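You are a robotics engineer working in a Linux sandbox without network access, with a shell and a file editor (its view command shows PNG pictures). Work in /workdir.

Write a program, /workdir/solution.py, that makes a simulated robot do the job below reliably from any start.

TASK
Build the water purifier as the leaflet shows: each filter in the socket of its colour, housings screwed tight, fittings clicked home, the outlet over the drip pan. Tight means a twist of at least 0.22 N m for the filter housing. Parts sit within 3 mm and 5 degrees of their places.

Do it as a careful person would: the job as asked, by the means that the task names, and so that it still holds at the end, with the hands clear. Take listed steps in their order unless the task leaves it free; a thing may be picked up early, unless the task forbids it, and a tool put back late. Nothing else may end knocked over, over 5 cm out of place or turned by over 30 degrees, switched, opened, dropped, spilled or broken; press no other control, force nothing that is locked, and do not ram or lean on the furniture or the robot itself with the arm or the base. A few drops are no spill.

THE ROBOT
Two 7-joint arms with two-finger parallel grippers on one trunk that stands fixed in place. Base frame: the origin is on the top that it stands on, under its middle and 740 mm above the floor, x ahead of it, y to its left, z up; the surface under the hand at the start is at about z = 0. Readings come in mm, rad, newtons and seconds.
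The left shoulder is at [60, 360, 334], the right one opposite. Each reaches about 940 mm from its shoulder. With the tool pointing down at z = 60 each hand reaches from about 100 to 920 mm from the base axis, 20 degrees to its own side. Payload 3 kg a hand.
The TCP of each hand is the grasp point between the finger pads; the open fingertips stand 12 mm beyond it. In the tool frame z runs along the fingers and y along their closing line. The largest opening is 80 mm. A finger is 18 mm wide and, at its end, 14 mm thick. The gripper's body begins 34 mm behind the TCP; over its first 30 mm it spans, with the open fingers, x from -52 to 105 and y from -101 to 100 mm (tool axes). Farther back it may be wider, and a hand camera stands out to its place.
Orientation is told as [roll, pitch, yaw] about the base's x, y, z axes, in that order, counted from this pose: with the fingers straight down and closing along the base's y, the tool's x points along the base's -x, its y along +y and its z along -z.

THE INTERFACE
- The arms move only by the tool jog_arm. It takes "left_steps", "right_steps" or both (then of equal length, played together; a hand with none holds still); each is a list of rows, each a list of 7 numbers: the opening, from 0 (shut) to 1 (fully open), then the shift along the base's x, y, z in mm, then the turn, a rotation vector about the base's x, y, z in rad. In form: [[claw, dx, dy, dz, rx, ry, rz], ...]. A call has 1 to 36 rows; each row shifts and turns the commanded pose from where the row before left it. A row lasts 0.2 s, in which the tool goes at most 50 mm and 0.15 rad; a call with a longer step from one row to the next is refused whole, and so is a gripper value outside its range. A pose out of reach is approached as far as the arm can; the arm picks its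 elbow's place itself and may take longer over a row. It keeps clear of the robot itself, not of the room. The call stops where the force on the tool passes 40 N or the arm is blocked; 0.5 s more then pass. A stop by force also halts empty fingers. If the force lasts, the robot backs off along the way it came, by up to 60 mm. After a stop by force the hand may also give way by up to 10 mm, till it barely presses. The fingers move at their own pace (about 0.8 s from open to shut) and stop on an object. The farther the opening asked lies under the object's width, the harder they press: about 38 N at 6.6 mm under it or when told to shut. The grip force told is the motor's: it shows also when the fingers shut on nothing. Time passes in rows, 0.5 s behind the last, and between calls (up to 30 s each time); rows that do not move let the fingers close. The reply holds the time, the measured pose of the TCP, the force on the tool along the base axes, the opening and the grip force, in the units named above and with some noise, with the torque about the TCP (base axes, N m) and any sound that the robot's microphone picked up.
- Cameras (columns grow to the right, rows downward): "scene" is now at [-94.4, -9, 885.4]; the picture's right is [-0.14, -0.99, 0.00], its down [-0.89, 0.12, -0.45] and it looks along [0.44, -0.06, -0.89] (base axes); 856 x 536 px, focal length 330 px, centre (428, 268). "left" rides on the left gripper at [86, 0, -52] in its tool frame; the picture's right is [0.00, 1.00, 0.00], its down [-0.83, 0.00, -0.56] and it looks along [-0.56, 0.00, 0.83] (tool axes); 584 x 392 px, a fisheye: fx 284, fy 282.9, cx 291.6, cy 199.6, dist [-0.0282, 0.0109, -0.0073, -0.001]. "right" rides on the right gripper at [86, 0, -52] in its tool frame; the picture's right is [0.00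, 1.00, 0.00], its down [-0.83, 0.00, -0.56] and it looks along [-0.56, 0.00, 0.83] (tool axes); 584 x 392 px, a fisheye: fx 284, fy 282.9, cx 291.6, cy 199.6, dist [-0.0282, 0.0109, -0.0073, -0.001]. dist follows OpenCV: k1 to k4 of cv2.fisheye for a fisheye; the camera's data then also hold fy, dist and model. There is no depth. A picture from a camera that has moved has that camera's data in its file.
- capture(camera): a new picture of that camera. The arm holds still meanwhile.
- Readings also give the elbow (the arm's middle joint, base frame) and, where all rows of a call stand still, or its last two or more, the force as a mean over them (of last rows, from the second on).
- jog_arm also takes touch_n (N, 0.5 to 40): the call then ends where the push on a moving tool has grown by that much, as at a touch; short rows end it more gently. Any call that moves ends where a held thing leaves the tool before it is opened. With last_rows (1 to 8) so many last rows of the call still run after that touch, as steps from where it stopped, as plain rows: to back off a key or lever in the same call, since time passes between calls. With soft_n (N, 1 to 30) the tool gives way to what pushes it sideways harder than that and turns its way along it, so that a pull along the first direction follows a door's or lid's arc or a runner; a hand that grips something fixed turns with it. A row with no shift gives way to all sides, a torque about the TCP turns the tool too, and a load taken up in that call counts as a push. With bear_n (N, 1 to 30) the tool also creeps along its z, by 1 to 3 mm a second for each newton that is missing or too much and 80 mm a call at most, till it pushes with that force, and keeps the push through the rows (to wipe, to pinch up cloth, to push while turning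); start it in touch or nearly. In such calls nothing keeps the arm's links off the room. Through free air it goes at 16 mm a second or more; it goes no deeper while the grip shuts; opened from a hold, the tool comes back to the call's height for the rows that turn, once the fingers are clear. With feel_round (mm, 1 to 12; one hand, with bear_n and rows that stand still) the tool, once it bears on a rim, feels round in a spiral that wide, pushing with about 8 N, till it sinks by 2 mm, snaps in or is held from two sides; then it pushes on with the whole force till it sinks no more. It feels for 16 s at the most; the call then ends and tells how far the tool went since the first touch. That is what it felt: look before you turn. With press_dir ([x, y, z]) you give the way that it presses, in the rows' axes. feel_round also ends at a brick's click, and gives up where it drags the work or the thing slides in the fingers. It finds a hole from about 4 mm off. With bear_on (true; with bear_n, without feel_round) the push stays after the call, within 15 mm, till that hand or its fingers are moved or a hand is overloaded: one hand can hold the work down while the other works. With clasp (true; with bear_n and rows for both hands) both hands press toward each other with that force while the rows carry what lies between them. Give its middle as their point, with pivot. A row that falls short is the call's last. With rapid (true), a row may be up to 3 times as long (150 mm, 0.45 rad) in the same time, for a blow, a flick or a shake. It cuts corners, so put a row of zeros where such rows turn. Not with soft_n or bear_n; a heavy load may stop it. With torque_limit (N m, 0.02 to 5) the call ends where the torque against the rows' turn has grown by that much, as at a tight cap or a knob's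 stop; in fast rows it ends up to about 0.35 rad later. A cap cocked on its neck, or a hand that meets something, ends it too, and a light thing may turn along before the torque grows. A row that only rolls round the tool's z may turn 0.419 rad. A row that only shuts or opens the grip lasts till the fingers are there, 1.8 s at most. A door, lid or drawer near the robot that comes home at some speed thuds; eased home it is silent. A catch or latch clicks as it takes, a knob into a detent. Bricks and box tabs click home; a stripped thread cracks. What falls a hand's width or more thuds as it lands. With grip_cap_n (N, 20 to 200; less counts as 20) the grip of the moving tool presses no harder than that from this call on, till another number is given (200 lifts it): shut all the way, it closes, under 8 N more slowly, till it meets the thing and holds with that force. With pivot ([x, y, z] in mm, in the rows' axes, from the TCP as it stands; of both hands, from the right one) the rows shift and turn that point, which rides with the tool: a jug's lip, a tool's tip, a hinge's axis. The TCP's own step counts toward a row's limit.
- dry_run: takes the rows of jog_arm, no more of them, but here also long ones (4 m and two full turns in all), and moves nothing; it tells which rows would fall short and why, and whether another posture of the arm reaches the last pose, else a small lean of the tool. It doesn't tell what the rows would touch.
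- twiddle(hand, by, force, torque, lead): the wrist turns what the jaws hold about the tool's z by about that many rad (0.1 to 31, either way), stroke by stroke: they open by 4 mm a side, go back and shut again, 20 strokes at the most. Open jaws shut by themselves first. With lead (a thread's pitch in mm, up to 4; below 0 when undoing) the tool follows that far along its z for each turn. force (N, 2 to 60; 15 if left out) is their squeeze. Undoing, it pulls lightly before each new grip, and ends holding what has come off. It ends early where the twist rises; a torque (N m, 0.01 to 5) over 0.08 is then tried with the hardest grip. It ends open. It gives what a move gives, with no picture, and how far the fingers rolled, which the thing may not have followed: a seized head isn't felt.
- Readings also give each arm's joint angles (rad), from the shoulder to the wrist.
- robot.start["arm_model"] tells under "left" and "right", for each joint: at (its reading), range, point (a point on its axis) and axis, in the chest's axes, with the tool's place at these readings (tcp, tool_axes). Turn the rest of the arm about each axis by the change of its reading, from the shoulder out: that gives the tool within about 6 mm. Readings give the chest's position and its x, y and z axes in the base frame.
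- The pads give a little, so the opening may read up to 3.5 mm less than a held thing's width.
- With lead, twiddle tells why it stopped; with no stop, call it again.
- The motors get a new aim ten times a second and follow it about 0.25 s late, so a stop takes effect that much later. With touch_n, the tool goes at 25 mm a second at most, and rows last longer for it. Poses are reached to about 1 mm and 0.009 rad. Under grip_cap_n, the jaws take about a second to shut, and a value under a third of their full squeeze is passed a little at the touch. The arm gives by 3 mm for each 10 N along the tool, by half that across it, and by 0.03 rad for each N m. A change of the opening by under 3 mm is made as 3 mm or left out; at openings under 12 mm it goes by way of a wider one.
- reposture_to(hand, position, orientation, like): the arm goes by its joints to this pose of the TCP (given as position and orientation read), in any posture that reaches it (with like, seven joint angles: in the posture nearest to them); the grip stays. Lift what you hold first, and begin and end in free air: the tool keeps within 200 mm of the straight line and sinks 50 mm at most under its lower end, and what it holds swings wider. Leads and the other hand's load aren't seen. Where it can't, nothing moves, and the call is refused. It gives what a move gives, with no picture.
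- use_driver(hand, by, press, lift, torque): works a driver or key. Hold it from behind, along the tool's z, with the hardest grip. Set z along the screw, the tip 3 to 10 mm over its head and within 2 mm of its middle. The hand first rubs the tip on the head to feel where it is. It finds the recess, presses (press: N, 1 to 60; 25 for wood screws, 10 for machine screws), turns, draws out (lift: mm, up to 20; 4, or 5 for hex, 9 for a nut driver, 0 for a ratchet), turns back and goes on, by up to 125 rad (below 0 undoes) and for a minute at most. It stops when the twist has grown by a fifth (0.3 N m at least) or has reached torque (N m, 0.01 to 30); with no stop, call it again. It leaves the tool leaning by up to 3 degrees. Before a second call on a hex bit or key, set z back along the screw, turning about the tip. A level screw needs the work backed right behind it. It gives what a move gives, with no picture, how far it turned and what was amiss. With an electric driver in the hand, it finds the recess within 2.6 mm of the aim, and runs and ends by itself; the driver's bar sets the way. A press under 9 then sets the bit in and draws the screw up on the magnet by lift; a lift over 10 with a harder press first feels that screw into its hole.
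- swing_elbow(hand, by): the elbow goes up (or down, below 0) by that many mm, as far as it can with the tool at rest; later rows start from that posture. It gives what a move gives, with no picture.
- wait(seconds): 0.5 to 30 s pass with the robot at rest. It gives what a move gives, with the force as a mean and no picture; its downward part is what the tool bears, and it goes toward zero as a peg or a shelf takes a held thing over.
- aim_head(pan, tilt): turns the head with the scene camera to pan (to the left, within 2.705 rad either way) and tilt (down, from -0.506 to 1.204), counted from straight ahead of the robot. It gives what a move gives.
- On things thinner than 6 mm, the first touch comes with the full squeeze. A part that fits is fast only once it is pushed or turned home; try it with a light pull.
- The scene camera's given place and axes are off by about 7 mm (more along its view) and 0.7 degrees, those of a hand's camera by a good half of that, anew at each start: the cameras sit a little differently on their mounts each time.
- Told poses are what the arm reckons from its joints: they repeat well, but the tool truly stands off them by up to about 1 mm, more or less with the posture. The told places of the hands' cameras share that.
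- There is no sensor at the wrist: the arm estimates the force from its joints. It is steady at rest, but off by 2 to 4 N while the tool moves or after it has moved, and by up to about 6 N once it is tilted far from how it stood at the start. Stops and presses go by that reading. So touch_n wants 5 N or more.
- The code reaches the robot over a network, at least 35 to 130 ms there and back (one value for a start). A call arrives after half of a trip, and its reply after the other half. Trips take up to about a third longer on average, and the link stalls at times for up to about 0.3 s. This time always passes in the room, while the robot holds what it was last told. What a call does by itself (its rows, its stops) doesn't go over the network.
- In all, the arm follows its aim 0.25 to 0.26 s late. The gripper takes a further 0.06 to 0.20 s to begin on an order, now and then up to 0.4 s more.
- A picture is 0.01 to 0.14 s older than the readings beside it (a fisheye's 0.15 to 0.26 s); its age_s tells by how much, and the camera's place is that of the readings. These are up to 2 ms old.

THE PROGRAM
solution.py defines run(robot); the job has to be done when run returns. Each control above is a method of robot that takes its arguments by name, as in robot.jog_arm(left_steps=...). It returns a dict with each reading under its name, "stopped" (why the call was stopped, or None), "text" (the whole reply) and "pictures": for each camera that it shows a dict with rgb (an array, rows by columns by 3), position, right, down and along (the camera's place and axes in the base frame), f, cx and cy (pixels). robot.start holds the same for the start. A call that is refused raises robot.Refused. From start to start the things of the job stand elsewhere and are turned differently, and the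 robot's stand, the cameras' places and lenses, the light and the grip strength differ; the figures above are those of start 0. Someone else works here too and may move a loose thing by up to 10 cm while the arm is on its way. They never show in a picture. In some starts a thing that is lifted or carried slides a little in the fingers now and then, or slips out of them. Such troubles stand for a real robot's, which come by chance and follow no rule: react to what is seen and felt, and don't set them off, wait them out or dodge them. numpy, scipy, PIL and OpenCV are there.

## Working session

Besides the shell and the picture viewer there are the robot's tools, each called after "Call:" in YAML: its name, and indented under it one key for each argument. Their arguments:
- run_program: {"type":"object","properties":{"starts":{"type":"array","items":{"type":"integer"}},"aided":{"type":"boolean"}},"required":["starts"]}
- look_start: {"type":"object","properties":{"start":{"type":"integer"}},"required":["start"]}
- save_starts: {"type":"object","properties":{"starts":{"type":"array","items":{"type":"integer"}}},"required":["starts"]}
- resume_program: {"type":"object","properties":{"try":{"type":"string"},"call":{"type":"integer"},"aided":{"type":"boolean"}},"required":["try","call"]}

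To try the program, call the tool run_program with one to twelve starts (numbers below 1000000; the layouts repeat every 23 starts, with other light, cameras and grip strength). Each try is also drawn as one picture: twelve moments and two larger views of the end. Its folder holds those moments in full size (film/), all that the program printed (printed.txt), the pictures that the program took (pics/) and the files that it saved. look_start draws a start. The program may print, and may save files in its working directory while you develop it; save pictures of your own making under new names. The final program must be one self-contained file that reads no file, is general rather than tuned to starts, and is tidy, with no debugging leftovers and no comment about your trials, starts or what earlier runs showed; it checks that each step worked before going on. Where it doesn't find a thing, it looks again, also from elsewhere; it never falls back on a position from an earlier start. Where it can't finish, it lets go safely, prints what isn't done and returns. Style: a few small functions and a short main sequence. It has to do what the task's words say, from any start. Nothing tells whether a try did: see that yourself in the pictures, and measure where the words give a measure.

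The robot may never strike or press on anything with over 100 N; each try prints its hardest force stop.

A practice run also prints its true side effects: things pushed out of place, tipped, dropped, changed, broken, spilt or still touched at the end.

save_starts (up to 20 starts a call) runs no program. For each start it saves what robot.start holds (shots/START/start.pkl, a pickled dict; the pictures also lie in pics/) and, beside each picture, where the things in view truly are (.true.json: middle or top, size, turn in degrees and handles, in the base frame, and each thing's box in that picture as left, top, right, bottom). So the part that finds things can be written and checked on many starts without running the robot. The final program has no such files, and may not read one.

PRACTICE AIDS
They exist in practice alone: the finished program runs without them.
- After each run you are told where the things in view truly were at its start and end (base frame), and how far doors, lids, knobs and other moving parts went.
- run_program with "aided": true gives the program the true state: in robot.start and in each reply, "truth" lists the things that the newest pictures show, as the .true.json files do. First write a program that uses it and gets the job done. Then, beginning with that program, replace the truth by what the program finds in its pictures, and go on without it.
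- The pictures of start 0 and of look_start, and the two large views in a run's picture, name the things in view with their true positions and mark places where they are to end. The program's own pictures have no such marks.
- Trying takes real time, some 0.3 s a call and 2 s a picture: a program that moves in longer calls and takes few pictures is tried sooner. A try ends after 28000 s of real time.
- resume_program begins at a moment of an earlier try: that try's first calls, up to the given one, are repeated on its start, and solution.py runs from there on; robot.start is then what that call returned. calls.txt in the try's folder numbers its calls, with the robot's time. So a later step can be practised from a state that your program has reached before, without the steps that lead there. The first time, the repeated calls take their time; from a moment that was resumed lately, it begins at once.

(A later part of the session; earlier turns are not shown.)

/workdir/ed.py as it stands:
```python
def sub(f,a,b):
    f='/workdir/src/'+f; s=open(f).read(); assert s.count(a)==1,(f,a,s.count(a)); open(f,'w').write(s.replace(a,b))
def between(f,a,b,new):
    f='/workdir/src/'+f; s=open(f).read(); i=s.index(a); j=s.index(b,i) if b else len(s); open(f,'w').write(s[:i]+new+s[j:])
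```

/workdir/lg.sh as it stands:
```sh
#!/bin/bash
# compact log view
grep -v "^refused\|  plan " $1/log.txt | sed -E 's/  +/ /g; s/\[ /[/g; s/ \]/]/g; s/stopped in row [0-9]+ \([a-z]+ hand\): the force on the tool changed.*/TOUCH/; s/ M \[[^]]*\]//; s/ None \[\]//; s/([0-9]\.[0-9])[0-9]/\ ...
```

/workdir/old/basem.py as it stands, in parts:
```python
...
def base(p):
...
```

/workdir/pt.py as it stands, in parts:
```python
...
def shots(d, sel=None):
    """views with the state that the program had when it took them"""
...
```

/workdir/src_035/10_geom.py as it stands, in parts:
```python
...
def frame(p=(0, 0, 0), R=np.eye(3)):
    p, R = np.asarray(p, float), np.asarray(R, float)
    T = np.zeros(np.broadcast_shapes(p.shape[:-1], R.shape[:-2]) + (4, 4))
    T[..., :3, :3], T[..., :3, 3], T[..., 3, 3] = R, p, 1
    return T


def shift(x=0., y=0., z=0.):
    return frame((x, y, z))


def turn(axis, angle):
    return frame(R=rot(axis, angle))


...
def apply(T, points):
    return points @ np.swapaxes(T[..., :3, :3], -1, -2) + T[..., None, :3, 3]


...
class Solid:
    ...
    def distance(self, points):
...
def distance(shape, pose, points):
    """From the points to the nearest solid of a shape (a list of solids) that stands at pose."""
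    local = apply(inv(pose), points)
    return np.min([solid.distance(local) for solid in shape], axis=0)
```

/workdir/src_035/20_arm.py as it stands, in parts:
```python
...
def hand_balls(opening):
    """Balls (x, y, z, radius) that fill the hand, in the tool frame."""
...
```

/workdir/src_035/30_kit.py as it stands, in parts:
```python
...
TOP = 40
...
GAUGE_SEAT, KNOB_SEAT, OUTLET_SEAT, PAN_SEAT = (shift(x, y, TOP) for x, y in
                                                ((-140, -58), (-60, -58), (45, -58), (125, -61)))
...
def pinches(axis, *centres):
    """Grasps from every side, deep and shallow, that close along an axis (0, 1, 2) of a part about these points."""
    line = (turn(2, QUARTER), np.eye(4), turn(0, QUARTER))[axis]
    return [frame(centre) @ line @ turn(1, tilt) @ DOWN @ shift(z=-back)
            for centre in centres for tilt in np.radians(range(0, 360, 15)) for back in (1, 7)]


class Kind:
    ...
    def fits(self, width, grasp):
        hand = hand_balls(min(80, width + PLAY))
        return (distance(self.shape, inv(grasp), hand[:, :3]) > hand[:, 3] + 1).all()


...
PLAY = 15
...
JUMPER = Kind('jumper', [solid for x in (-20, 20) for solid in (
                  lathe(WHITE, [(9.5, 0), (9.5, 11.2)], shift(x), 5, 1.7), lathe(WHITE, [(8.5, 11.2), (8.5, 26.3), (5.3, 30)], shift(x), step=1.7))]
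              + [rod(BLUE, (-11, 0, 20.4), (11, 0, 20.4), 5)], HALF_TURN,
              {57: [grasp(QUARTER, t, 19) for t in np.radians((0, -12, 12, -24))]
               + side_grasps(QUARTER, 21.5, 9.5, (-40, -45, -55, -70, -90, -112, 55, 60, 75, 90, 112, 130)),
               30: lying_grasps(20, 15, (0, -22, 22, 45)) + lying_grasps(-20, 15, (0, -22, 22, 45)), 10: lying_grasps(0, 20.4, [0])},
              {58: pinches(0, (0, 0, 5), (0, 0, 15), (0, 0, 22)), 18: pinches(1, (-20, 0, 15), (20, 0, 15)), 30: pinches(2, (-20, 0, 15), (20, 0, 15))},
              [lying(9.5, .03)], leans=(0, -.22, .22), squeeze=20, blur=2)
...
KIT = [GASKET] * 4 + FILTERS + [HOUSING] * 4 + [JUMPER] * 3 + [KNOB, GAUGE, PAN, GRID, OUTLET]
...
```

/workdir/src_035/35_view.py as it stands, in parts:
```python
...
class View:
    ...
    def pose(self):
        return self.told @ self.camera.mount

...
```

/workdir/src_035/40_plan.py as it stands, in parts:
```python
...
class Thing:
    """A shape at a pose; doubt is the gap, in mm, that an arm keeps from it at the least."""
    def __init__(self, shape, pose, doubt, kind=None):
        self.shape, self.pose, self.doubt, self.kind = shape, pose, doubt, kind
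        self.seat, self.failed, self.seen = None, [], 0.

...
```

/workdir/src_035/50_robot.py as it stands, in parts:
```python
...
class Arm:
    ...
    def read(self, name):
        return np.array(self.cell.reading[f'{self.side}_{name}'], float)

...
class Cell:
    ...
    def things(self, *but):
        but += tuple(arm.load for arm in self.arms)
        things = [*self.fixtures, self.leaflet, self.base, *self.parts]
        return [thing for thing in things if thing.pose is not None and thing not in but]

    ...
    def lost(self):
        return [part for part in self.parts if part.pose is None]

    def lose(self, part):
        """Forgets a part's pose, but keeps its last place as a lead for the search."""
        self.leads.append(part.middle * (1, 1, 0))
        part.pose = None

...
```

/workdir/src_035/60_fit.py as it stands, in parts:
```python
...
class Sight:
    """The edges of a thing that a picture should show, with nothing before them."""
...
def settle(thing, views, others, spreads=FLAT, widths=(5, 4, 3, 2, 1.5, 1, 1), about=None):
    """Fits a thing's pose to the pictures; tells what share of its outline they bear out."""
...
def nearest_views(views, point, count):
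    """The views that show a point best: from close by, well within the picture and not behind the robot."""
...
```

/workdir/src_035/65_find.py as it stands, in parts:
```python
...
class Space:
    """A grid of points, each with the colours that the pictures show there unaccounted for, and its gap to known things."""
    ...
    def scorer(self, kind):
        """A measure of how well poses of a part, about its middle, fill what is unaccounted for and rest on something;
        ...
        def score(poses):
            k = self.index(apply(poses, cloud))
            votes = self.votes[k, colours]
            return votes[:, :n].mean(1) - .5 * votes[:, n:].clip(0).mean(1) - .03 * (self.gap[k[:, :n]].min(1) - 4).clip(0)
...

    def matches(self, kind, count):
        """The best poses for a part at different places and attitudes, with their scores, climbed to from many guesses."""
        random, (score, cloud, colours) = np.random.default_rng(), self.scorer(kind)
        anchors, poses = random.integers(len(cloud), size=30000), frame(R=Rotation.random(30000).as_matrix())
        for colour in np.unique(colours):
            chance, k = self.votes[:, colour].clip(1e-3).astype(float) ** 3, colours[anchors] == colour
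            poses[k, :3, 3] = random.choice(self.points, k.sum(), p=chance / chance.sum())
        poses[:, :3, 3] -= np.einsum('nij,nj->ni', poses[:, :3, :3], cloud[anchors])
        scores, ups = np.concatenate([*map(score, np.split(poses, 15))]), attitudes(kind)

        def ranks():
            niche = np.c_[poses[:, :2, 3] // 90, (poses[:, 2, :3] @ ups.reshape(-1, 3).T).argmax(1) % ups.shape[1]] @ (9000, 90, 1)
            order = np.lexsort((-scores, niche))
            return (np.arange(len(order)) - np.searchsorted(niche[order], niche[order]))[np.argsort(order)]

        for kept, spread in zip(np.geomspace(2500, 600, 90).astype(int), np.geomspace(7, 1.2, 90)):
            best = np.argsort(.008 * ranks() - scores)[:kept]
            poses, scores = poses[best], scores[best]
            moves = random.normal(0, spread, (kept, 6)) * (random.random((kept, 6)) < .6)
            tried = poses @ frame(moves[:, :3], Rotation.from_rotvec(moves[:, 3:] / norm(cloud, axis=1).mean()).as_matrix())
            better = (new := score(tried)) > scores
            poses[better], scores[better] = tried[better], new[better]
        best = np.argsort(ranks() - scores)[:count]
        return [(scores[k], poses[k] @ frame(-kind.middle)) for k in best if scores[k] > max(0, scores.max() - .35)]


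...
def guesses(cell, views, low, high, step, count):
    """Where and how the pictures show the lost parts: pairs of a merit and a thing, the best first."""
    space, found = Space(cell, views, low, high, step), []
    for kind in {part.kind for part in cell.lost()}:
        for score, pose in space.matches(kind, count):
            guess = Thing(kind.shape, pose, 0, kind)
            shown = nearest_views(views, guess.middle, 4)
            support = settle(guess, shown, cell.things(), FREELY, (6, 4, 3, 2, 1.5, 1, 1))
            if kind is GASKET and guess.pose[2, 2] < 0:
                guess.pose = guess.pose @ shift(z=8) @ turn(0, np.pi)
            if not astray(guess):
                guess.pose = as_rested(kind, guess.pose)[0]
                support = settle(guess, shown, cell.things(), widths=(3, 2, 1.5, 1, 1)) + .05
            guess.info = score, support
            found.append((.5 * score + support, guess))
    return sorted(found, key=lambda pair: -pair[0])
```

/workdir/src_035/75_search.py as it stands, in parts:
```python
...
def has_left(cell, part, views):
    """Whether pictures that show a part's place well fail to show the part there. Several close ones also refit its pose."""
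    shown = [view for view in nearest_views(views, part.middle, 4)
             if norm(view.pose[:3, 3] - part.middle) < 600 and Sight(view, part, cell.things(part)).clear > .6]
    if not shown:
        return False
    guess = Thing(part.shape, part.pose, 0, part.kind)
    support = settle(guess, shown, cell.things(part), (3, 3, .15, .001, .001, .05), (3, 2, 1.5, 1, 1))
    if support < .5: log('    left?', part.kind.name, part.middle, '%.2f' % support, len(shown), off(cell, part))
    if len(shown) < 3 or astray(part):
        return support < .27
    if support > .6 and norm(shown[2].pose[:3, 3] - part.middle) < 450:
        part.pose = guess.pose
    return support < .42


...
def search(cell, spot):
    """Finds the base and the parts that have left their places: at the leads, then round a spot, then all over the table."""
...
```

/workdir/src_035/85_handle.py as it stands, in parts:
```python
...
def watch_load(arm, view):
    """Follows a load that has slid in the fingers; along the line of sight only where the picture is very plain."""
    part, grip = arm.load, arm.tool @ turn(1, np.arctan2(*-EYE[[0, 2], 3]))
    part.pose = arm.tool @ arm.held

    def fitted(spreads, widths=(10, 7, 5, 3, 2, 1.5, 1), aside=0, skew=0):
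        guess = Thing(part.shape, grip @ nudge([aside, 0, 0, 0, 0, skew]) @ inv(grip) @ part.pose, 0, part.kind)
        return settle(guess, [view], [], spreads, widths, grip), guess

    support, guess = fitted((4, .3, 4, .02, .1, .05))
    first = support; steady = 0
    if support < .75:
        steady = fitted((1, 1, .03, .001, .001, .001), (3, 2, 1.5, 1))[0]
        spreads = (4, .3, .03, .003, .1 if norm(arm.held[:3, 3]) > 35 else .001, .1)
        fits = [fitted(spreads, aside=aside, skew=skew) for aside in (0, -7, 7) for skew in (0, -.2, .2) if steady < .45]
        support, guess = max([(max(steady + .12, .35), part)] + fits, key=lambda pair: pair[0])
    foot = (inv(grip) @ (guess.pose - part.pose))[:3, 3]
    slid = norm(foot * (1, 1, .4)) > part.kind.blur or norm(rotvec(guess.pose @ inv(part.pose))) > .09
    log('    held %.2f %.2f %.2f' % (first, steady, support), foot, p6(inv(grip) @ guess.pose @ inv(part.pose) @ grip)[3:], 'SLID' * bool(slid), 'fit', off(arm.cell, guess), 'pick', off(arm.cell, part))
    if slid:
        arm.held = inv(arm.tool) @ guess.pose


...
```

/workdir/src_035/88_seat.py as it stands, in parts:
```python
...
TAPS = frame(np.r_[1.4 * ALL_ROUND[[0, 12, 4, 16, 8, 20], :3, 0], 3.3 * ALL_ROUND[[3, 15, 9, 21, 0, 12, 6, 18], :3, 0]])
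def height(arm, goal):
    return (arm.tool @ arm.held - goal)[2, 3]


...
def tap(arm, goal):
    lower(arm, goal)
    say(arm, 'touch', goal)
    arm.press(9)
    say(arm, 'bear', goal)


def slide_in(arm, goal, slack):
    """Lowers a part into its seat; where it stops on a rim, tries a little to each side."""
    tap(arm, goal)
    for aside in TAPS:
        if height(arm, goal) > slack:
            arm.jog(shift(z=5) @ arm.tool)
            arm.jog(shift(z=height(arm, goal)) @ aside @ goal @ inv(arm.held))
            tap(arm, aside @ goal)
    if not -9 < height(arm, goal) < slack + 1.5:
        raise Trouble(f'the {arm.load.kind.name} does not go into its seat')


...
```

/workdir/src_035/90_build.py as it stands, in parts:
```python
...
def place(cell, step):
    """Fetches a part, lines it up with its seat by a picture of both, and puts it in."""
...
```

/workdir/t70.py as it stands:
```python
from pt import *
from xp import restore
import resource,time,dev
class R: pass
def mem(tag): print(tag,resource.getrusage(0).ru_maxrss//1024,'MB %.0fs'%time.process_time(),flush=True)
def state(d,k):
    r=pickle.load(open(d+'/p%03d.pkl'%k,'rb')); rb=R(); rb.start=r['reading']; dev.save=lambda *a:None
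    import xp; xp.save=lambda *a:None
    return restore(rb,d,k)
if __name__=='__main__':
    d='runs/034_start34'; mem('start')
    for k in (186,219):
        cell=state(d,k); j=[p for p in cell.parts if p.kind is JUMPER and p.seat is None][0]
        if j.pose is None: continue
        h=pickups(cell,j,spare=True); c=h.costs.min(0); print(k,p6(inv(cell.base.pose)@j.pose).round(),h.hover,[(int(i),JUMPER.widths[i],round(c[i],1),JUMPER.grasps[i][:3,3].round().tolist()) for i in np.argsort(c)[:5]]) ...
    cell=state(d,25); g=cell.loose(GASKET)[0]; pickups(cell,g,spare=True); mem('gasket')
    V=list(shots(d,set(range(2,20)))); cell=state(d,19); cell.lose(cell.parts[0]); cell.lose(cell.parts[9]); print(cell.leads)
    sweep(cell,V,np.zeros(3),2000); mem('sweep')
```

View /workdir/v/a.png

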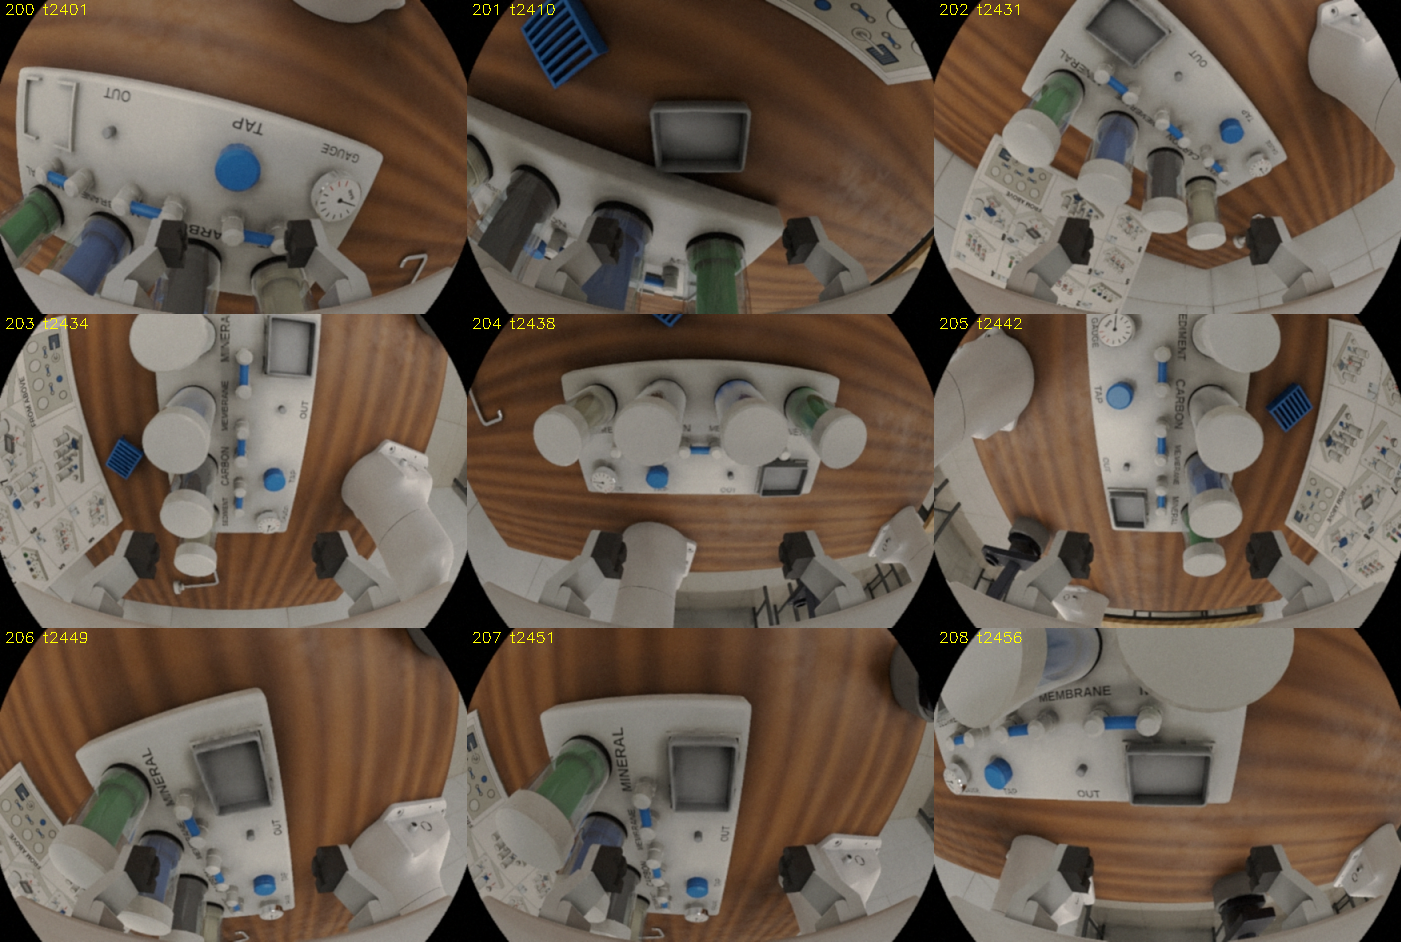

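```bash
cd /workdir; cat > t75.py <<'E'
from t70 import *
d='runs/035_start45'
groups={}
for v in shots(d,lambda r:2440<r['reading']['time']<2790 and r['tag'][:1]==['close']): groups.setdefault(v.tag,[]).append(v)
for tag,V in groups.items():
    cell=state(d,V[-1].k); place=np.array([271,134,0.])
    space=Space(cell,V,place[:2]-120,place[:2]+120,3); score=space.scorer(PAN)[0]
    for off_ in (shift(),shift(2,-2,0)@turn(2,.05)):
      for flip in (shift(),shift(z=18)@turn(0,np.pi)):
        g=Thing(PAN.shape,cell.base.pose@PAN_SEAT@off_@flip,0,PAN); sc=score((g.pose@frame(PAN.middle))[None])[0]
        shown=nearest_views(V,g.middle,4)
        s=settle(g,shown,cell.things(),FREELY,(6,4,3,2,1.5,1,1)); g2=Thing(PAN.shape,cell.base.pose@PAN_SEAT@off_@flip,0,PAN); s2=settle(g2,shown,cell.things(),widths=(3,2,1.5,1,1))
        print(tag,'%.2f %.2f'%(sc,s),p6(inv(cell.base.pose@PAN_SEAT@flip)@g.pose).round(1),'flat %.2f'%s2,p6(inv(cell.base.pose@PAN_SEAT@flip)@g2.pose).round(1))
E
python t75.py; grep -h -A6 'STEP drip pan' runs/035_start*/log.txt >/dev/null; for s in 29 34 47 54 59; do ./lg.sh runs/035_start$s | awk '/STEP drip pan/{f=1} /STEP drip grid/{f=0} f' | grep sits; done
```

```text
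close 205 0.37 0.51 [ 0.4  0.2 -0.2  0.1 -0.3  0.4] flat 0.51 [ 0.3  0.2 -0.   0.  -0.   0.3]
close 205 0.36 0.53 [ 0.4 -0.1  0.3 -0.   0.5 -0.4] flat 0.51 [ 0.4 -0.2  0.1  0.   0.  -0.3]
close 205 0.39 0.31 [ 0.9 -2.1 -0.2  6.2  0.1  6.3] flat 0.49 [ 0.3  0.2 -0.   0.  -0.   0.4]
close 205 0.39 0.38 [ 2.9  5.8 -3.8  2.5  5.8 -1.9] flat 0.44 [ 0.8  0.   0.1  0.   0.  -1.1]
close 213 0.40 0.59 [ 1.6  0.2  1.9 -0.  -4.2  0.7] flat 0.57 [ 0.3 -0.1 -0.  -0.  -0.   0.2]
close 213 0.33 0.62 [ 0.3 -0.1 -2.  -0.   4.  -0.8] flat 0.55 [ 0.2  0.7 -0.  -0.   0.   0.1]
close 213 0.48 0.61 [ 2.4 -3.  -4.1 -0.8 -1.3  0.7] flat 0.49 [ 0.8 -1.6 -0.   0.   0.   3.6]
close 213 0.36 0.54 [ 2.7  1.7  0.8  1.8  5.3 -2.8] flat 0.51 [ 1.1  1.5  0.   0.   0.  -3.3]
close 222 0.39 0.49 [ 0.6  0.1  0.1  0.2 -0.1  0.4] flat 0.49 [ 0.6  0.   0.   0.  -0.   0.4]
close 222 0.36 0.49 [ 0.6  0.1  0.   0.2  0.2 -0.5] flat 0.49 [ 0.6  0.   0.   0.   0.  -0.5]
close 222 0.36 0.48 [ 0.6  0.1  0.1  0.2 -0.2  0.4] flat 0.46 [ 0.6  0.   0.   0.  -0.   0.5]
close 222 0.39 0.46 [ 0.8  0.6  0.9 -0.2  2.1 -2.1] flat 0.49 [ 0.6  0.   0.   0.   0.  -0.6]
close 230 0.24 0.56 [  4.6  -7.5  -1.8  -9.2  -1.7 -13. ] flat 0.63 [ 3.2  0.  -0.   0.  -0.   0.3]
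close 230 0.26 0.69 [ 2.8  0.2  0.9 -0.2  1.8 -0.1] flat 0.68 [ 3.4 -0.   0.1  0.  -0.   0.1]
close 230 0.25 0.67 [ 4.  -0.3 -1.2 -0.5 -1.6 -0. ] flat 0.64 [ 3.3  0.1 -0.  -0.  -0.   0.2]
close 230 0.27 0.70 [ 2.8  0.2  0.9 -0.2  1.8 -0. ] flat 0.68 [ 3.4 -0.   0.1 -0.  -0.   0.1]
close 234 0.43 0.50 [0.4 0.2 0.2 1.1 0.1 1. ] flat 0.53 [ 0.9 -0.  -0.   0.  -0.   1. ]
close 234 0.36 0.54 [ 0.9  0.3 -0.9  1.8  3.5 -1.3] flat 0.49 [ 0.8  0.1  0.1  0.   0.  -0.9]
close 234 0.48 0.56 [ 1.4 -3.2  0.3 -6.4 -3.   1.7] flat 0.50 [ 0.9 -0.8  0.   0.  -0.   3. ]
close 234 0.43 0.55 [-0.   0.6 -3.  -4.2  0.5 -0.4] flat 0.48 [ 0.9  0.9 -0.  -0.   0.  -3. ]
close 248 0.32 0.54 [ 1.4 -2.9  2.4 -8.  -2.4  1. ] flat 0.53 [ 0.7 -0.  -0.1  0.  -0.   0.4]
close 248 0.33 0.54 [ 0.7  0.2 -3.6 -8.1  2.8 -0.7] flat 0.51 [ 0.7  0.1  0.1  0.   0.  -0.3]
close 248 0.37 0.54 [ 1.5 -2.9  2.5 -7.9 -2.4  1. ] flat 0.56 [ 0.6 -2.8 -0.1 -0.  -0.   0.1]
close 248 0.33 0.54 [ 2.1  3.1  0.2  1.1  5.  -1.8] flat 0.54 [ 0.6  2.9  0.1 -0.   0.  -0.1]
 sits 0.5 [-0.1 0.7 -0.4 -0.2 0.1 -0.0]
 sits 0.5 [-0.3 0.3 0.1 -0.1 -0.2 0.4]
 sits 0.5 [-0.1 0.3 0.0 0.2 0.0 0.0]
 sits 0.5 [1.2 -0.6 3.0 0.1 -2.6 0.1]
 sits 0.5 [0.2 -0.0 -0.4 -0.4 -0.1 0.1]
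```

```bash
cd /workdir; cat > t76.py <<'E'
import re,glob,sys,numpy as np
kind=sys.argv[1]
def v(s): return np.array(s.split(),float)
for d in sorted(sum((glob.glob(f'runs/{r}_*') for r in sys.argv[2:]),[])):
    try: L=open(d+'/log.txt').read().split('\n')
    except: continue
    cur=None
    for i,l in enumerate(L):
        if l.startswith('  take'): cur=l.split('grasp ')[1].split()[0] if kind in l else None; gaps=[]
        elif cur and l.startswith(('    gap','    lifted')): gaps.append(l.split()[1])
        elif cur and l.startswith('    held'):
            B=re.findall(r'\[([^]]*)\]',l); n=l.split()[1:4]
            rest=[]
            for m in L[i+1:i+60]:
                if m.startswith(('  take','STEP','!!')): rest.append(m[:40] if m.startswith('!!') else ''); break
                if m.startswith(('    touch','    down')): rest.append(m[4]+(re.search(r'gap (\S+)',m)[1] if not rest else ''))
            pe=norm=np.linalg.norm(v(B[-1])) if len(B)>2 else -1
            if 'SLID' in l or pe>3.5 or len(rest)>3: print(d[5:],'g'+cur,*gaps,n,v(B[0]).round(),v(B[1]).round(),'SLID'*('SLID' in l),*[v(b).round() for b in B[2:]],''.join(rest))
E
python t76.py housing 025 029 034 035 | sed -E 's/ +/ /g; s/\.( |\])/\1/g' | cut -c1-190
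```

```text
025_start34 g3 57.5 ['0.60', '[-3.49', '-0.44'] [-3 -0 -2 -0 2 0] [0 0 0 0 0 0] [ 0 -1 -1] [0 1 1] t57.5tt!! the right hand did not get to its pla
025_start39 g20 54.9 ['0.61', '[', '1.8'] [ 2 0 -4 1 -3 0] [0 0 0 0 0 0] [ 0 1 -1] [ 3 4 -1] d54.9
025_start5 g7 56.8 ['0.60', '[-5.08', '1.26'] [-5 1 1 1 2 -0] [0 0 0 0 0 0] [ 2 -2 2] [-0 1 2] t56.8tt
029_start27 g4 57.0 ['0.44', '[-5.06', '-2.91'] [-5 -3 -0 -2 3 0] [0 0 0 0 0 0] [2 0 0] [-1 -1 1] t57.0tttt
029_start29 g5 57.5 ['0.55', '[-2.89', '-2.34'] [-3 -2 -2 -2 1 0] [0 0 0 0 0 0] [ 1 -0 -1] [-1 -1 1] t57.5tt
029_start29 g22 55.4 ['0.58', '[-1.', '0.32'] [-1 0 0 2 1 -0] [0 0 0 0 0 0] [ 0 2 -1] [ 2 3 -1] d55.4
029_start29 g11 57.1 ['0.39', '[-0.26', '0.36'] [-0 0 -2 0 -0 0] [0 0 0 0 0 0] [-1 -2 -2] [-0 -2 0] t56.8ttttttt
029_start43 g3 59.4 ['0.21', '[-0.26', '-1.25'] [-0 -1 -1 -1 2 0] [0 0 0 0 0 0] [-1 9 8] [0 8 9] t59.0ttttttt!! the housing does not go into its seat
029_start43 g3 59.4 ['0.15', '[-3.63', '1.02'] [-4 1 -1 1 2 -0] [0 0 0 0 0 0] [ 8 -7 7] [ 8 -4 8] d59.0!! the housing is not where it was t1011
034_start34 g3 57.5 57.5 ['0.60', '0.45', '0.57'] [0 0 0] [ 0 -0 0] [0 1 2] [0 1 2] t57.5ttttttt
034_start34 g5 57.5 57.5 ['0.49', '0.43', '0.55'] [0 0 0] [-0 -0 0] [-1 0 0] [-1 0 0] t57.5tt
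034_start34 g12 57.1 57.1 ['0.49', '0.21', '0.57'] [ 2 -2 -0] [ 2 -0 1] [-0 -1 -0] [ 2 -3 -1] t57.1tttttttttt
034_start34 g17 54.7 54.7 ['0.69', '0.23', '0.59'] [ 5 -1 1] [-5 3 9] SLID [-0 3 -0] [ 0 1 -2] t54.7ttttt
034_start43 g3 59.4 59.4 ['0.21', '0.18', '0.57'] [ 7 23 -8] [-1 5 15] SLID [ 2 -0 -0] [-3 10 8] t59.0
034_start45 g5 57.5 57.5 ['0.48', '0.46', '0.58'] [0 0 0] [-0 -0 0] [-1 -0 0] [-1 -0 0] t57.5tt
034_start45 g5 57.5 57.5 ['0.36', '0.34', '0.46'] [0 0 0] [-0 -0 0] [-2 1 1] [-2 1 1] t57.3ttttttttt
034_start49 g12 56.8 56.8 ['0.44', '0.61', '0.73'] [0 0 0] [-0 0 0] [-1 0 0] [-1 0 0] t56.8tttttttt
035_start29 g5 57.5 57.5 ['0.60', '0.33', '0.56'] [-0 -2 -4] [-0 3 -1] [-0 0 -0] [-2 -0 1] t57.5tttt
035_start34 g3 57.5 57.5 ['0.60', '0.34', '0.61'] [ 2 -2 -4] [ 0 2 -1] [ 1 -1 -0] [0 1 2] t57.5ttt
035_start34 g4 57.1 57.1 ['0.44', '0.41', '0.53'] [0 0 0] [-0 -0 -0] [-1 1 0] [-1 1 0] t57.1tt
035_start34 g17 54.7 54.7 ['0.71', '0.31', '0.64'] [ 3 -1 0] [-5 0 9] SLID [-0 3 1] [-0 -0 -1] t54.7ttttttttt
035_start45 g5 57.5 57.5 ['0.49', '0.43', '0.55'] [0 0 0] [ 0 -0 0] [-1 0 1] [-1 0 1] t57.3tt
035_start45 g12 59.1 59.1 ['0.39', '0.33', '0.45'] [0 0 0] [ 0 0 -0] [ 8 11 4] [ 8 11 4] t59.1tttttttttttttt!! the housing does not go into its seat
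035_start45 g12 59.1 59.1 ['0.48', '0.10', '0.43'] [-9 -5 -1] [-0 -2 11] SLID [10 5 7] [12 8 0] d59.1!! the housing is not where it was t1274
035_start47 g4 58.1 58.1 ['0.48', '0.43', '0.55'] [0 0 0] [ 0 0 -0] [-1 2 0] [-1 2 0] t57.8ttttt
035_start47 g5 56.8 56.8 ['0.50', '0.46', '0.58'] [0 0 0] [-0 -0 -0] [-1 -0 2] [-1 -0 2] t56.8ttttttttt
035_start47 g7 57.5 57.5 ['0.34', '0.29', '0.43'] [10 5 1] [ 2 -0 2] SLID [-1 8 -5] [2 1 1] t57.5
035_start54 g11 57.4 57.4 ['0.45', '0.45', '0.57'] [0 0 0] [ 0 -0 -0] [-1 1 1] [-1 1 1] t57.4ttt
035_start54 g6 57.4 57.4 ['0.48', '0.20', '0.41'] [-10 -0 -1] [-0 1 -0] SLID [ 4 -1 10] [-1 -1 1] t57.0tttttttttttttt!! the housing does not go into its seat
035_start54 g6 57.4 57.4 ['0.37', '0.29', '0.44'] [11 -4 4] [-1 -3 -2] SLID [ 4 -2 -4] [11 -2 3] d56.6
035_start54 g5 56.6 56.6 ['0.41', '0.29', '0.41'] [0 0 0] [ 0 -0 0] [-1 -0 3] [-1 -0 3] t56.6tttttttttttttt!! the housing does not go into its seat
035_start59 g6 56.5 56.5 ['0.50', '0.54', '0.66'] [0 0 0] [-0 -0 -0] [-0 0 1] [-0 0 1] t56.5tt
```

```bash
cd /workdir; for k in gasket filter jumper gauge knob 'drip pan' 'drip grid' outlet; do echo "== $k"; python t76.py "$k" 034 035 | grep -E "SLID|\!\!" | sed -E "s/ +/ /g; s/\.( |\])/\1/g; s/[',]//g" | cut -c1-170; done
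```

```text
== gasket
034_start34 g8 4.8 4.4 [0.88 0.00 0.88] [ 0 -1 4] [ 1 -2 -2] SLID [ 2 -2 -3] [-1 0 -0] 
034_start43 g7 4.0 3.6 [0.71 0.16 0.39] [ 3 2 -0] [ -2 -0 -11] SLID [ 0 1 -2] [ 1 -2 -2] d3.6
034_start45 g7 3.7 3.5 [0.85 0.00 0.85] [ 2 0 -3] [-1 1 0] SLID [ 0 -0 1] [ 2 -0 -1] d3.5
035_start34 g4 3.1 3.1 [0.88 0.00 0.88] [4 1 5] [-0 -3 0] SLID [ 1 0 -1] [ 2 -0 6] d2.7
035_start45 g7 3.7 3.7 [0.86 0.00 0.86] [ 2 0 -2] [-1 1 0] SLID [ 1 -0 2] [ 3 -1 -0] d3.7
035_start47 g14 3.4 3.4 [0.88 0.00 0.88] [ 2 -1 -0] [ 1 -1 -0] SLID [ 1 -0 -0] [ 3 -2 0] d3.4
035_start59 g11 2.5 2.9 [0.87 0.00 0.87] [ 3 -0 0] [ 0 -0 -0] SLID [ 1 -0 0] [ 1 -1 4] d2.9
== filter
034_start43 g1 34.6 35.6 [0.75 0.00 0.75] [ 5 -1 4] [ 0 -2 -1] SLID [ 1 -0 1] [0 1 7] t35.6
035_start54 g7 36.1 35.7 [0.12 0.05 0.37] [ -2 -13 2] [ -4 -2 -13] SLID [ 7 -4 2] [10 0 -0] d35.7!! the sediment filter is not where it w
== jumper
034_start34 g1 58.1 57.8 [0.51 0.40 0.52] [0 0 0] [0 0 0] t57.5tttttttttttttt!! the jumper does not go into its seat 
034_start34 g12 55.8 55.4 [0.82 0.00 0.82] [-2 1 1] [ -1 -10 0] SLID d55.4
034_start34 g11 57.8 57.5 [0.43 0.28 0.51] [3 1 0] [-0 0 9] SLID t55.4tttt
034_start34 g6 57.8 57.5 [0.43 0.51 0.63] [0 0 0] [-0 -0 0] t55.1tt!! the jumper slipped out of the fingers
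034_start45 g5 58.0 57.5 [0.62 0.35 0.55] [-3 -1 0] [ 0 -0 0] SLID !! the jumper has been moved t1198
034_start45 g5 55.9 55.7 [0.81 0.00 0.81] [ 2 0 -4] [-0 2 0] SLID d55.7
034_start45 g11 57.5 55.2 [0.75 0.00 0.75] [ 5 -1 2] [ 0 9 -5] SLID d55.2
034_start45 g5 55.9 55.7 [0.77 0.00 0.77] [ 2 0 -3] [-0 0 0] SLID !! the left hand was hindered: stopped i
034_start49 g11 57.6 57.6 [0.53 0.32 0.61] [ 4 -0 -0] [0 0 6] SLID t55.4
035_start29 g0 58.1 58.1 [0.58 0.45 0.57] [0 0 0] [ 0 0 -0] t57.8tttttttttttttt!! the jumper does not click t1289
035_start34 g5 56.1 55.8 [0.53 0.32 0.44] [0 0 0] [ 0 -0 -0] t55.8tt!! the jumper slipped out of the fingers
035_start45 g5 58.0 58.0 [0.71 0.44 0.61] [-3 0 0] [-0 -0 0] SLID !! the jumper has been moved t1551
035_start47 g5 56.1 56.1 [0.68 0.17 0.67] [ 4 0 -0] [0 0 1] SLID t56.1
035_start54 g1 58.1 58.1 [0.53 0.48 0.60] [0 0 0] [-0 0 -0] t57.8tttttttttttttt!! the jumper does not go into its seat 
035_start54 g1 58.1 58.1 [0.42 0.18 0.40] [-4 -2 0] [-0 -0 -6] SLID d54.7
== gauge
035_start54 g6 38.8 38.8 [0.46 0.19 0.42] [ 3 -1 0] [ -1 0 -11] SLID [-0 -3 5] [-1 0 6] t38.4tttttttttttttt
== knob
035_start29 g2 30.9 30.9 [0.80 0.00 0.80] [2 1 4] [-1 -1 1] SLID t30.9
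== drip pan
035_start45 g125 70.4 70.4 [0.85 0.00 0.85] [ 3 -0 8] [-0 -4 1] SLID [ 0 -1 -2] [6 2 4] d70.4
035_start54 g9 54.0 54.0 [0.80 0.00 0.80] [5 0 5] [ 1 -3 -0] SLID [-1 3 -2] [-1 0 5] d54.0
== drip grid
034_start49 g2 61.2 61.2 [0.86 0.00 0.86] [-0 2 1] [-1 -1 0] SLID [ 0 1 -0] [-0 -1 -0] t61.2
== outlet
034_start43 g4 8.6 8.6 [0.48 0.18 0.47] [ 5 -0 -0] [-0 1 1] SLID d8.6
035_start34 g20 8.5 8.5 [0.67 0.42 0.65] [ 2 -2 5] [ 0 -4 -1] SLID d8.5
035_start34 g28 8.8 8.8 [0.34 0.37 0.49] [0 0 0] [0 0 0] t8.8ttttttttt!! the outlet does not click t2937
035_start45 g17 8.5 8.5 [0.24 0.14 0.43] [7 0 0] [0 1 1] SLID d8.3grep: warning: stray \ before !
grep: warning: stray \ before !
grep: warning: stray \ before !
grep: warning: stray \ before !
grep: warning: stray \ before !
grep: warning: stray \ before !
grep: warning: stray \ before !
grep: warning: stray \ before !
grep: warning: stray \ before !
grep: warning: stray \ before !
grep: warning: stray \ before !
grep: warning: stray \ before !
grep: warning: stray \ before !
grep: warning: stray \ before !
grep: warning: stray \ before !
grep: warning: stray \ before !
```

```bash
cd /workdir; ./lg.sh runs/035_start34 150 | awk '/STEP outlet/{f=1} f' | grep -v '^ \*' | sed -n 1,50p | cut -c1-130; echo;  ./lg.sh runs/035_start54 150 | awk '/STEP gauge/{f=1} /STEP knob/{f=0} f' | grep -v '^ \*' | tail -42 | grep -v touch| cut -c1-130
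```

```text
STEP outlet t2820
 take outlet left t2820 grasp 20 w 9 lean 42 hover 90 open 24
 sight outlet [0.8 0.2] [-1.3 0.2 -0.0] 
 gap 8.5 36.9 [-0.0 -0.1 0.1 0.2 -0.0 -0.1]
 lifted 8.5 37.3
 held 0.6 0.4 0.6 [1.5 -1.5 5.3] [0.0 -3.6 -1.0] SLID fit pick 
 down t2855 [0.5 -0.0 0.8 -0.1 -0.0 0.0] F [0.3 2.3 2.7] gap 8.5 TOUCH
 sight outlet [0.5] [-0.6 -0.4 0.0] 
 take outlet left t2858 grasp 28 w 9 lean 20 hover 90 open 24
 sight outlet [0.8] [2.1 -1.8 -0.0] 
 gap 8.8 37.1 [0.2 -0.3 -0.1 0.0 0.0 -0.1]
 lifted 8.8 37.4
 held 0.3 0.3 0.4 [0. 0. 0.] [0. 0. 0.] fit pick 
 whole 0.7 n22 z271 [-1.2 -0.3] true [-0.6 0.4] 0.2
 close 0.4 [-0.7 -0.4 0.]
 touch t2880 [-0.2 0.4 13.2 0.1 0.0 0.0] F [0.1 0.3 0.] gap 8.8 TOUCH
 bear t2882 [1.0 1.0 13.1 0.2 -0.0 0.0] F [0.6 1.6 7.5] gap 8.8
 touch t2885 [0.9 -0.3 13.0 -0.2 -0.0 0.] F [-0.2 -0.4 0.7] gap 8.8 TOUCH
 bear t2886 [2.6 0.5 12.9 -0.1 -0.2 0.0] F [1.4 0.3 9.2] gap 8.8
 touch t2889 [-0.1 -0.1 13.3 -0.2 0.3 0.1] F [-0.3 0.2 1.7] gap 8.8 TOUCH
 bear t2891 [0.2 0.3 13.1 -0.2 0.2 0.] F [-0.4 0.8 6.5] gap 8.8
 touch t2893 [-0.4 0.3 13.6 0.2 0.2 -0.0] F [0.3 1.1 0.9] gap 8.8 TOUCH
 bear t2895 [0.4 0.6 13.6 0.2 -0.0 -0.1] F [0.4 1.9 7.8] gap 8.5
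 touch t2898 [0.7 -0.2 13.3 0.0 -0.1 -0.1] F [1.4 -2.4 0.5] gap 8.5 TOUCH
 bear t2899 [1.8 0.5 13.1 0.1 -0.2 -0.1] F [0.1 -1.9 7.9] gap 8.5
 touch t2902 [0.8 0.1 13.4 0.1 -0.1 -0.1] F [0.8 -0.6 0.5] gap 8.5 TOUCH
 bear t2904 [1.6 0.0 13.8 0.2 -0.2 -0.0] F [0.9 0.5 9.2] gap 8.5
 touch t2906 [0.8 -0.4 13.4 -0.3 -0.1 0.3] F [0.3 1.7 1.3] gap 8.5 TOUCH
 bear t2908 [1.3 -0.6 13.4 -0.3 -0.1 0.3] F [0. 1.4 9.4] gap 8.5
 touch t2911 [1.0 0.6 13.3 0.1 -0.0 -0.1] F [-0.5 1.2 0.5] gap 8.5 TOUCH
 bear t2912 [1.4 1. 13.3 0.1 -0.2 -0.1] F [-0.4 1.4 8.5] gap 8.5
 touch t2915 [0.1 0.5 13.1 0.1 -0.0 -0.1] F [0.2 0.6 0.3] gap 8.5 TOUCH
 bear t2917 [1.9 1.0 13.1 0.2 -0.0 -0.0] F [0.8 1.1 8.1] gap 8.5
 touch t2920 [-0.2 -0.4 2.0 -0.2 -0.0 0.2] F [1.8 1. 0.9] gap 8.5 TOUCH
 bear t2922 [0.9 -0.0 1.8 -0.1 0.2 0.2] F [1.9 -0.2 5.2] gap 8.5
 push t2925 [-1.4 -1.8 1.4 -0.0 0.0 0.1] F [0.5 -1.5 0.] gap 8.5 TOUCH
 push t2929 [1.2 -2.4 -3.9 -0.3 -0.1 0.0] F [-0.9 -2.4 19.] gap 8.8
 push t2932 [1.9 -2.4 -7.2 -0.3 -0.0 0.0] F [0.6 0.8 -0.2] gap 9.2 TOUCH
 push t2937 [7.6 -0.9 -13.5 -0.2 -0.5 0.1] F [-0.5 -3.6 22.9] gap 9.9
!! the outlet does not click t2937
 held 0.2 0.2 0.3 [0. 0. 0.] [0. -0. 0.] fit pick 
 down t2948 [0.1 -0.3 -5.4 0.0 -0.0 -0.0] F [-0.7 1.5 -0.5] gap 9.9
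 sight outlet [0.0] [0. 0. 0.] 
!! the outlet is not where it was t2951
 refind base 0.9 [-0.0 -0.0 -0.0 0. -0. 0.]
 true [-0.5 0.3] 0.2
 place [276. 98. 0.] t2975
 guesses [('outlet', 0.2, 0.3), ('outlet', 0.2, 0.2), ('outlet', 0.2, 0.2), ('outlet', 0.2, 0.2)]
 place [380. -205. 0.] t3008
 guesses [('outlet', 0.6, 0.9)]

STEP gauge t2424
 take gauge right t2424 grasp 6 w 40 lean 42 hover 90 open 55
 sight gauge [0.8] [0.2 0.2 -0.] err [1. 0.5 0.1]
 gap 38.8 38.8 [-0.5 -0.2 -0.2 -0.1 -0.1 -0.1]
 lifted 38.8 39.2
 held 0.4 0.1 0.4 [3.1 -0.7 0.] [-0.9 0.0 -11.1] SLID fit err [-0.3 -2.8 5.1] pick err [-1.1 0.2 6.1]
 whole 0.8 n44 z184 [-0.4 -0.7] true [-0.4 0.] 0.4
 close 0.6 [-0.6 -0.9 0.0]
 bear t2453 [-1.0 -0.2 6.5 -0.2 0.2 -0.1] F [-0.2 -3.3 7.2] gap 38.4
 bear t2457 [-0.5 0.8 6.4 -0.2 0.2 0.1] F [-1.7 -3. 7.4] gap 38.4
 bear t2461 [-0.8 -1.5 6.3 0. 0.1 -0.] F [2.6 -6.3 7.6] gap 38.4
 bear t2465 [-1.3 0.5 6.3 0.3 0.3 -0.1] F [-2.6 -2.8 8.1] gap 38.4
 bear t2470 [0.5 -0.9 6.1 -0.2 -0.3 -0.1] F [1.7 1.3 7.1] gap 38.4
 bear t2474 [-1.6 -0.5 6.0 -0. 0.7 0.0] F [2.9 -2. 9.7] gap 38.4
 bear t2478 [1. 0.3 5.9 0.1 -0.1 0.0] F [0.8 -0.8 7.2] gap 38.4
 bear t2482 [-1.7 2.1 6.5 0.1 0.5 -0.] F [-4.6 -6.4 8.] gap 38.4
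 bear t2486 [1.7 -3.1 6.2 -0.3 -0.2 -0.0] F [2.5 -0.9 8.4] gap 38.4
 bear t2490 [-2.6 -2.0 6.4 -0.0 0.6 0.2] F [-1.6 -2.7 8.8] gap 38.4
 bear t2494 [2.3 0.8 6.3 0.2 -0.3 -0.1] F [-5.3 2.8 10.2] gap 38.4
 bear t2499 [0.1 2.5 6.1 0.5 0.0 -0.1] F [-2.6 -0.6 8.2] gap 38.4
 bear t2503 [-0.8 -3.2 6.1 -0.5 0.0 -0.1] F [3.9 -0.2 7.1] gap 38.4
 bear t2507 [-2.8 0.4 6.3 0.2 0.5 0.2] F [-2.8 -1.4 8.7] gap 38.4
 bear t2511 [1.9 -0.6 6.0 -0.3 -0.1 0.1] F [-1. 4.6 9.] gap 38.4
 push t2514 [-1.8 0.2 4.6 -0.6 -0.0 0.1] F [-1.8 5.5 -1.7] gap 38.4 TOUCH
 base 0.8 [0.9 -0.3 0.0] true [-0.4 0.] 0.4
 sits 0.6 [0.7 -0.8 -1.5 0.2 -0.1 0.]
 truth pressure gauge [0.2 -0.3 13.2] yaw 148.0 tilt 0 [40.0, 66.0]
```

```bash
cd /workdir; cat > t77.py <<'E'
from t70 import *
import sys
for d in sys.argv[1:]:
    n=len(glob.glob(d+'/p[0-9]*.pkl'))
    V=[v for v in shots(d,set(range(n-5,n+1))) if v.parts[-1].seat is not None]
    if not V: print(d,'no outlet'); continue
    v=V[-1]; out=[]
    for yaw in (-.15,0,.15):
        seat=v.base.pose@OUTLET_SEAT; g=Thing(OUTLET.shape,seat@turn(2,yaw),0,OUTLET)
        s=settle(g,V,[p for p in v.parts[:-1] if p.pose is not None],(1,1,.3,.003,.003,.2),WIDE,seat); out.append((round(s,2),p6(inv(seat)@g.pose)[[0,1,5]].round(1).tolist()))
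    print(d[5:],len(V),max(out), [o[1][2] for o in out], [l.split('grasp')[1].split()[0] for l in open(d+'/log.txt') if 'take outlet' in l][-1])
E
python t77.py runs/035_* runs/034_start43 runs/034_start49 runs/033_* runs/029_start27 runs/029_start29 runs/025_start5 2>&1 | sed 's/np.float64//'
```

```text
035_start29 1 ((0.66), [0.2, 0.8, -1.9]) [-2.0, -1.9, -1.9] 26
035_start34 1 ((0.54), [0.1, -0.2, -1.6]) [-11.2, -1.6, 11.3] 24
035_start45 1 ((0.48), [0.8, 0.0, -0.5]) [-7.9, -0.5, 8.7] 29
035_start47 5 ((0.55), [1.2, -0.3, -2.2]) [-2.2, -2.2, 3.6] 31
035_start54 5 ((0.51), [1.9, 0.1, -2.2]) [-2.2, -2.4, -1.2] 31
035_start59 5 ((0.56), [0.4, -0.1, -0.4]) [-8.6, -0.4, 2.7] 29
034_start43 1 ((0.63), [0.4, -0.0, -1.5]) [-1.5, -1.5, -1.5] 28
034_start49 1 ((0.69), [0.9, 0.9, -1.8]) [-1.8, -1.6, -1.7] 26
033_start27 1 ((0.61), [0.4, 0.5, -0.9]) [-6.9, -0.9, 10.4] 29
029_start27 1 ((0.53), [0.8, -0.0, -0.9]) [-4.3, -0.9, 12.1] 31
runs/029_start29 no outlet
025_start5 1 ((0.53), [-0.3, -0.0, -0.4]) [-7.9, -0.4, 10.4] 29
```

```bash
cd /workdir; python - <<'E'
from ed import *
sub('88_seat.py','''    """Lowers a part into its seat; where it stops on a rim, tries a little to each side."""
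    tap(arm, goal)
    for aside in TAPS:
        if height(arm, goal) > slack:
''','''    """Lowers a part into its seat; where it stops on a rim, tries a little to each side while the grip holds steady."""
    gap = arm.gap
    tap(arm, goal)
    for aside in TAPS:
        if height(arm, goal) > slack and abs(arm.gap - gap) < .6:
''')
sub('75_search.py','''    shown = [view for view in nearest_views(views, part.middle, 4)
             if norm(view.pose[:3, 3] - part.middle) < 600 and Sight(view, part, cell.things(part)).clear > .6]
''','''    others = cell.things(part) + [arm.load for arm in cell.arms if arm.load]
    shown = [view for view in nearest_views(views, part.middle, 4)
             if norm(ray := view.pose[:3, 3] - part.middle) < min(600, 3 * ray[2]) and Sight(view, part, others).clear > .6]
''')
sub('75_search.py',"support = settle(guess, shown, cell.things(part), (3, 3, .15","support = settle(guess, shown, others, (3, 3, .15")
sub('85_handle.py',"max(steady + .12, .35)","max(steady + .12, .45)")
sub('40_plan.py',"self.seat, self.failed, self.seen = None, [], 0.","self.seat, self.last, self.failed, self.seen = None, None, [], 0.")
sub('50_robot.py','''        """Forgets a part's pose, but keeps its last place as a lead for the search."""
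        self.leads.append(part.middle * (1, 1, 0))
        part.pose = None''','''        """Takes a part's pose as unknown, but keeps the last one as a lead for the search."""
        self.leads.append(part.middle * (1, 1, 0))
        part.pose, part.last = None, part.pose''')
sub('65_find.py','''    def matches(self, kind, count):
        """The best poses for a part at different places and attitudes, with their scores, climbed to from many guesses."""''',
'''    def matches(self, kind, count, likely):
        """The best poses for a part at different places and attitudes, with their scores, climbed to from many guesses;
        and those of some likely poses that fit, with a bonus."""''')
sub('65_find.py','''        return [(scores[k], poses[k] @ frame(-kind.middle)) for k in best if scores[k] > max(0, scores.max() - .35)]
''','''        found = [(scores[k], poses[k] @ frame(-kind.middle)) for k in best if scores[k] > max(0, scores.max() - .35)]
        return found + [(new + .2, pose) for pose in likely if (new := score(pose[None] @ frame(kind.middle))[0]) > .25]
''')
sub('65_find.py','''        for score, pose in space.matches(kind, count):
''','''        fallen = [shift(z=floor - apply(part.last, kind.points)[:, 2].min()) @ part.last
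                  for part in cell.lost() if part.kind is kind and part.last is not None for floor in (0, TOP)]
        for score, pose in space.matches(kind, count, fallen):
''')
sub('30_kit.py',"hand = hand_balls(min(80, width + PLAY))\n        return (distance","hand = hand_balls(min(80, width + 9))\n        return (distance")
sub('30_kit.py',"""{58: pinches(0, (0, 0, 5), (0, 0, 15), (0, 0, 22)), 18: pinches(1, (-20, 0, 15), (20, 0, 15)), 30: pinches(2, (-20, 0, 15), (20, 0, 15))},""",
"""{58: pinches(0, (0, 0, 5), (0, 0, 15), (0, 0, 22)), 19: pinches(0, (-20, 0, 3), (20, 0, 3)),
               18: pinches(1, (-20, 0, 15), (20, 0, 15)), 30: pinches(2, (-20, 0, 15), (20, 0, 15))},""")
E
python - <<'E'
from dev import *
print([(k.name,k.usual,len(k.grasps)) for k in dict.fromkeys(KIT)], (JUMPER.widths==19).sum())
import glob
G={}
for f in sorted(glob.glob('/workdir/src_035/*.py')): exec(open(f).read(),G)
print([(k.name,k.usual,len(k.grasps)) for k in dict.fromkeys(G['KIT'])])
E
```

```text
[('gasket', 16, 120), ('sediment filter', 10, 102), ('carbon filter', 10, 102), ('membrane filter', 10, 102), ('mineral filter', 10, 102), ('housing', 23, 113), ('jumper', 34, 360), ('knob', 8, 152), ('gauge', 10, 106), ('drip pan', 16, 252), ('drip grid', 10, 220), ('outlet', 32, 235)] 34
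[('gasket', 16, 136), ('sediment filter', 10, 102), ('carbon filter', 10, 102), ('membrane filter', 10, 102), ('mineral filter', 10, 102), ('housing', 23, 114), ('jumper', 34, 326), ('knob', 8, 152), ('gauge', 10, 106), ('drip pan', 16, 252), ('drip grid', 10, 220), ('outlet', 32, 235)]
```

```bash
cd /workdir; python - <<'E'
from ed import *
sub('30_kit.py',"""        hand = hand_balls(min(80, width + 9))
        return (distance(self.shape, inv(grasp), hand[:, :3]) > hand[:, 3] + 1).all()""","""        hands = (hand_balls(min(80, width + play)) for play in (PLAY, 9))
        return any((distance(self.shape, inv(grasp), hand[:, :3]) > hand[:, 3] + 1).all() for hand in hands)""")
E
cat > t78.py <<'E'
from t70 import *
d='runs/035_start45'
groups={}
for v in shots(d,lambda r:2440<r['reading']['time']<2560 and r['tag'][:1]==['close']): groups.setdefault(v.tag,[]).append(v)
for tag,V in groups.items():
    cell=state(d,V[-1].k); place=np.array([271,134,0.]); cell.lost()[0].last=cell.base.pose@PAN_SEAT@shift(1,-1,50)
    f=guesses(cell,V,place[:2]-120,place[:2]+120,3,20); print(tag,[(round(m,2),p6(inv(cell.base.pose@PAN_SEAT)@g.pose).round().tolist()) for m,g in f[:3]],flush=True)
E
python t78.py; grep -n "matches(" t*.py xp.py | head
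```

```text
close 205 [(np.float64(0.81), [0.0, 0.0, -0.0, 0.0, -0.0, 0.0]), (np.float64(0.67), [6.0, 0.0, 20.0, -175.0, -3.0, -3.0]), (np.float64(0.6), [-96.0, -13.0, 2.0, -163.0, 1.0, 3.0])]
close 213 [(np.float64(0.92), [2.0, 0.0, 2.0, 0.0, -4.0, 1.0]), (np.float64(0.78), [1.0, -1.0, 19.0, -176.0, -5.0, -8.0]), (np.float64(0.75), [3.0, -0.0, -0.0, 11.0, -1.0, -175.0])]
t10.py:7:    Ls=[Thing(LEAFLET,p,10) for _,p in ch.matches(LEAFLET,np.eye(4),250,np.arange(-.5,.5,.03)-QUARTER,4)]
t50.py:11:    S=Space(cell,V,c[:2]-170,c[:2]+170,3.5); t1=time.time(); M=S.matches(kind,14); t2=time.time()
t6.py:8:    M=ch.matches(BASE,np.eye(4),215,np.arange(0,2*np.pi,.05),3); t2=time.time()
t7.py:6:    base=Thing(BASE,ch.matches(BASE,np.eye(4),215,np.arange(0,2*np.pi,.05),1)[0][1],2)
t7.py:17:    M=ch.matches(LEAFLET,np.eye(4),280,np.arange(-.5,.5,.03)-QUARTER,2); print(s,m,[(round(a,2),p6(b)[[0,1,5]]) for a,b in M])
```

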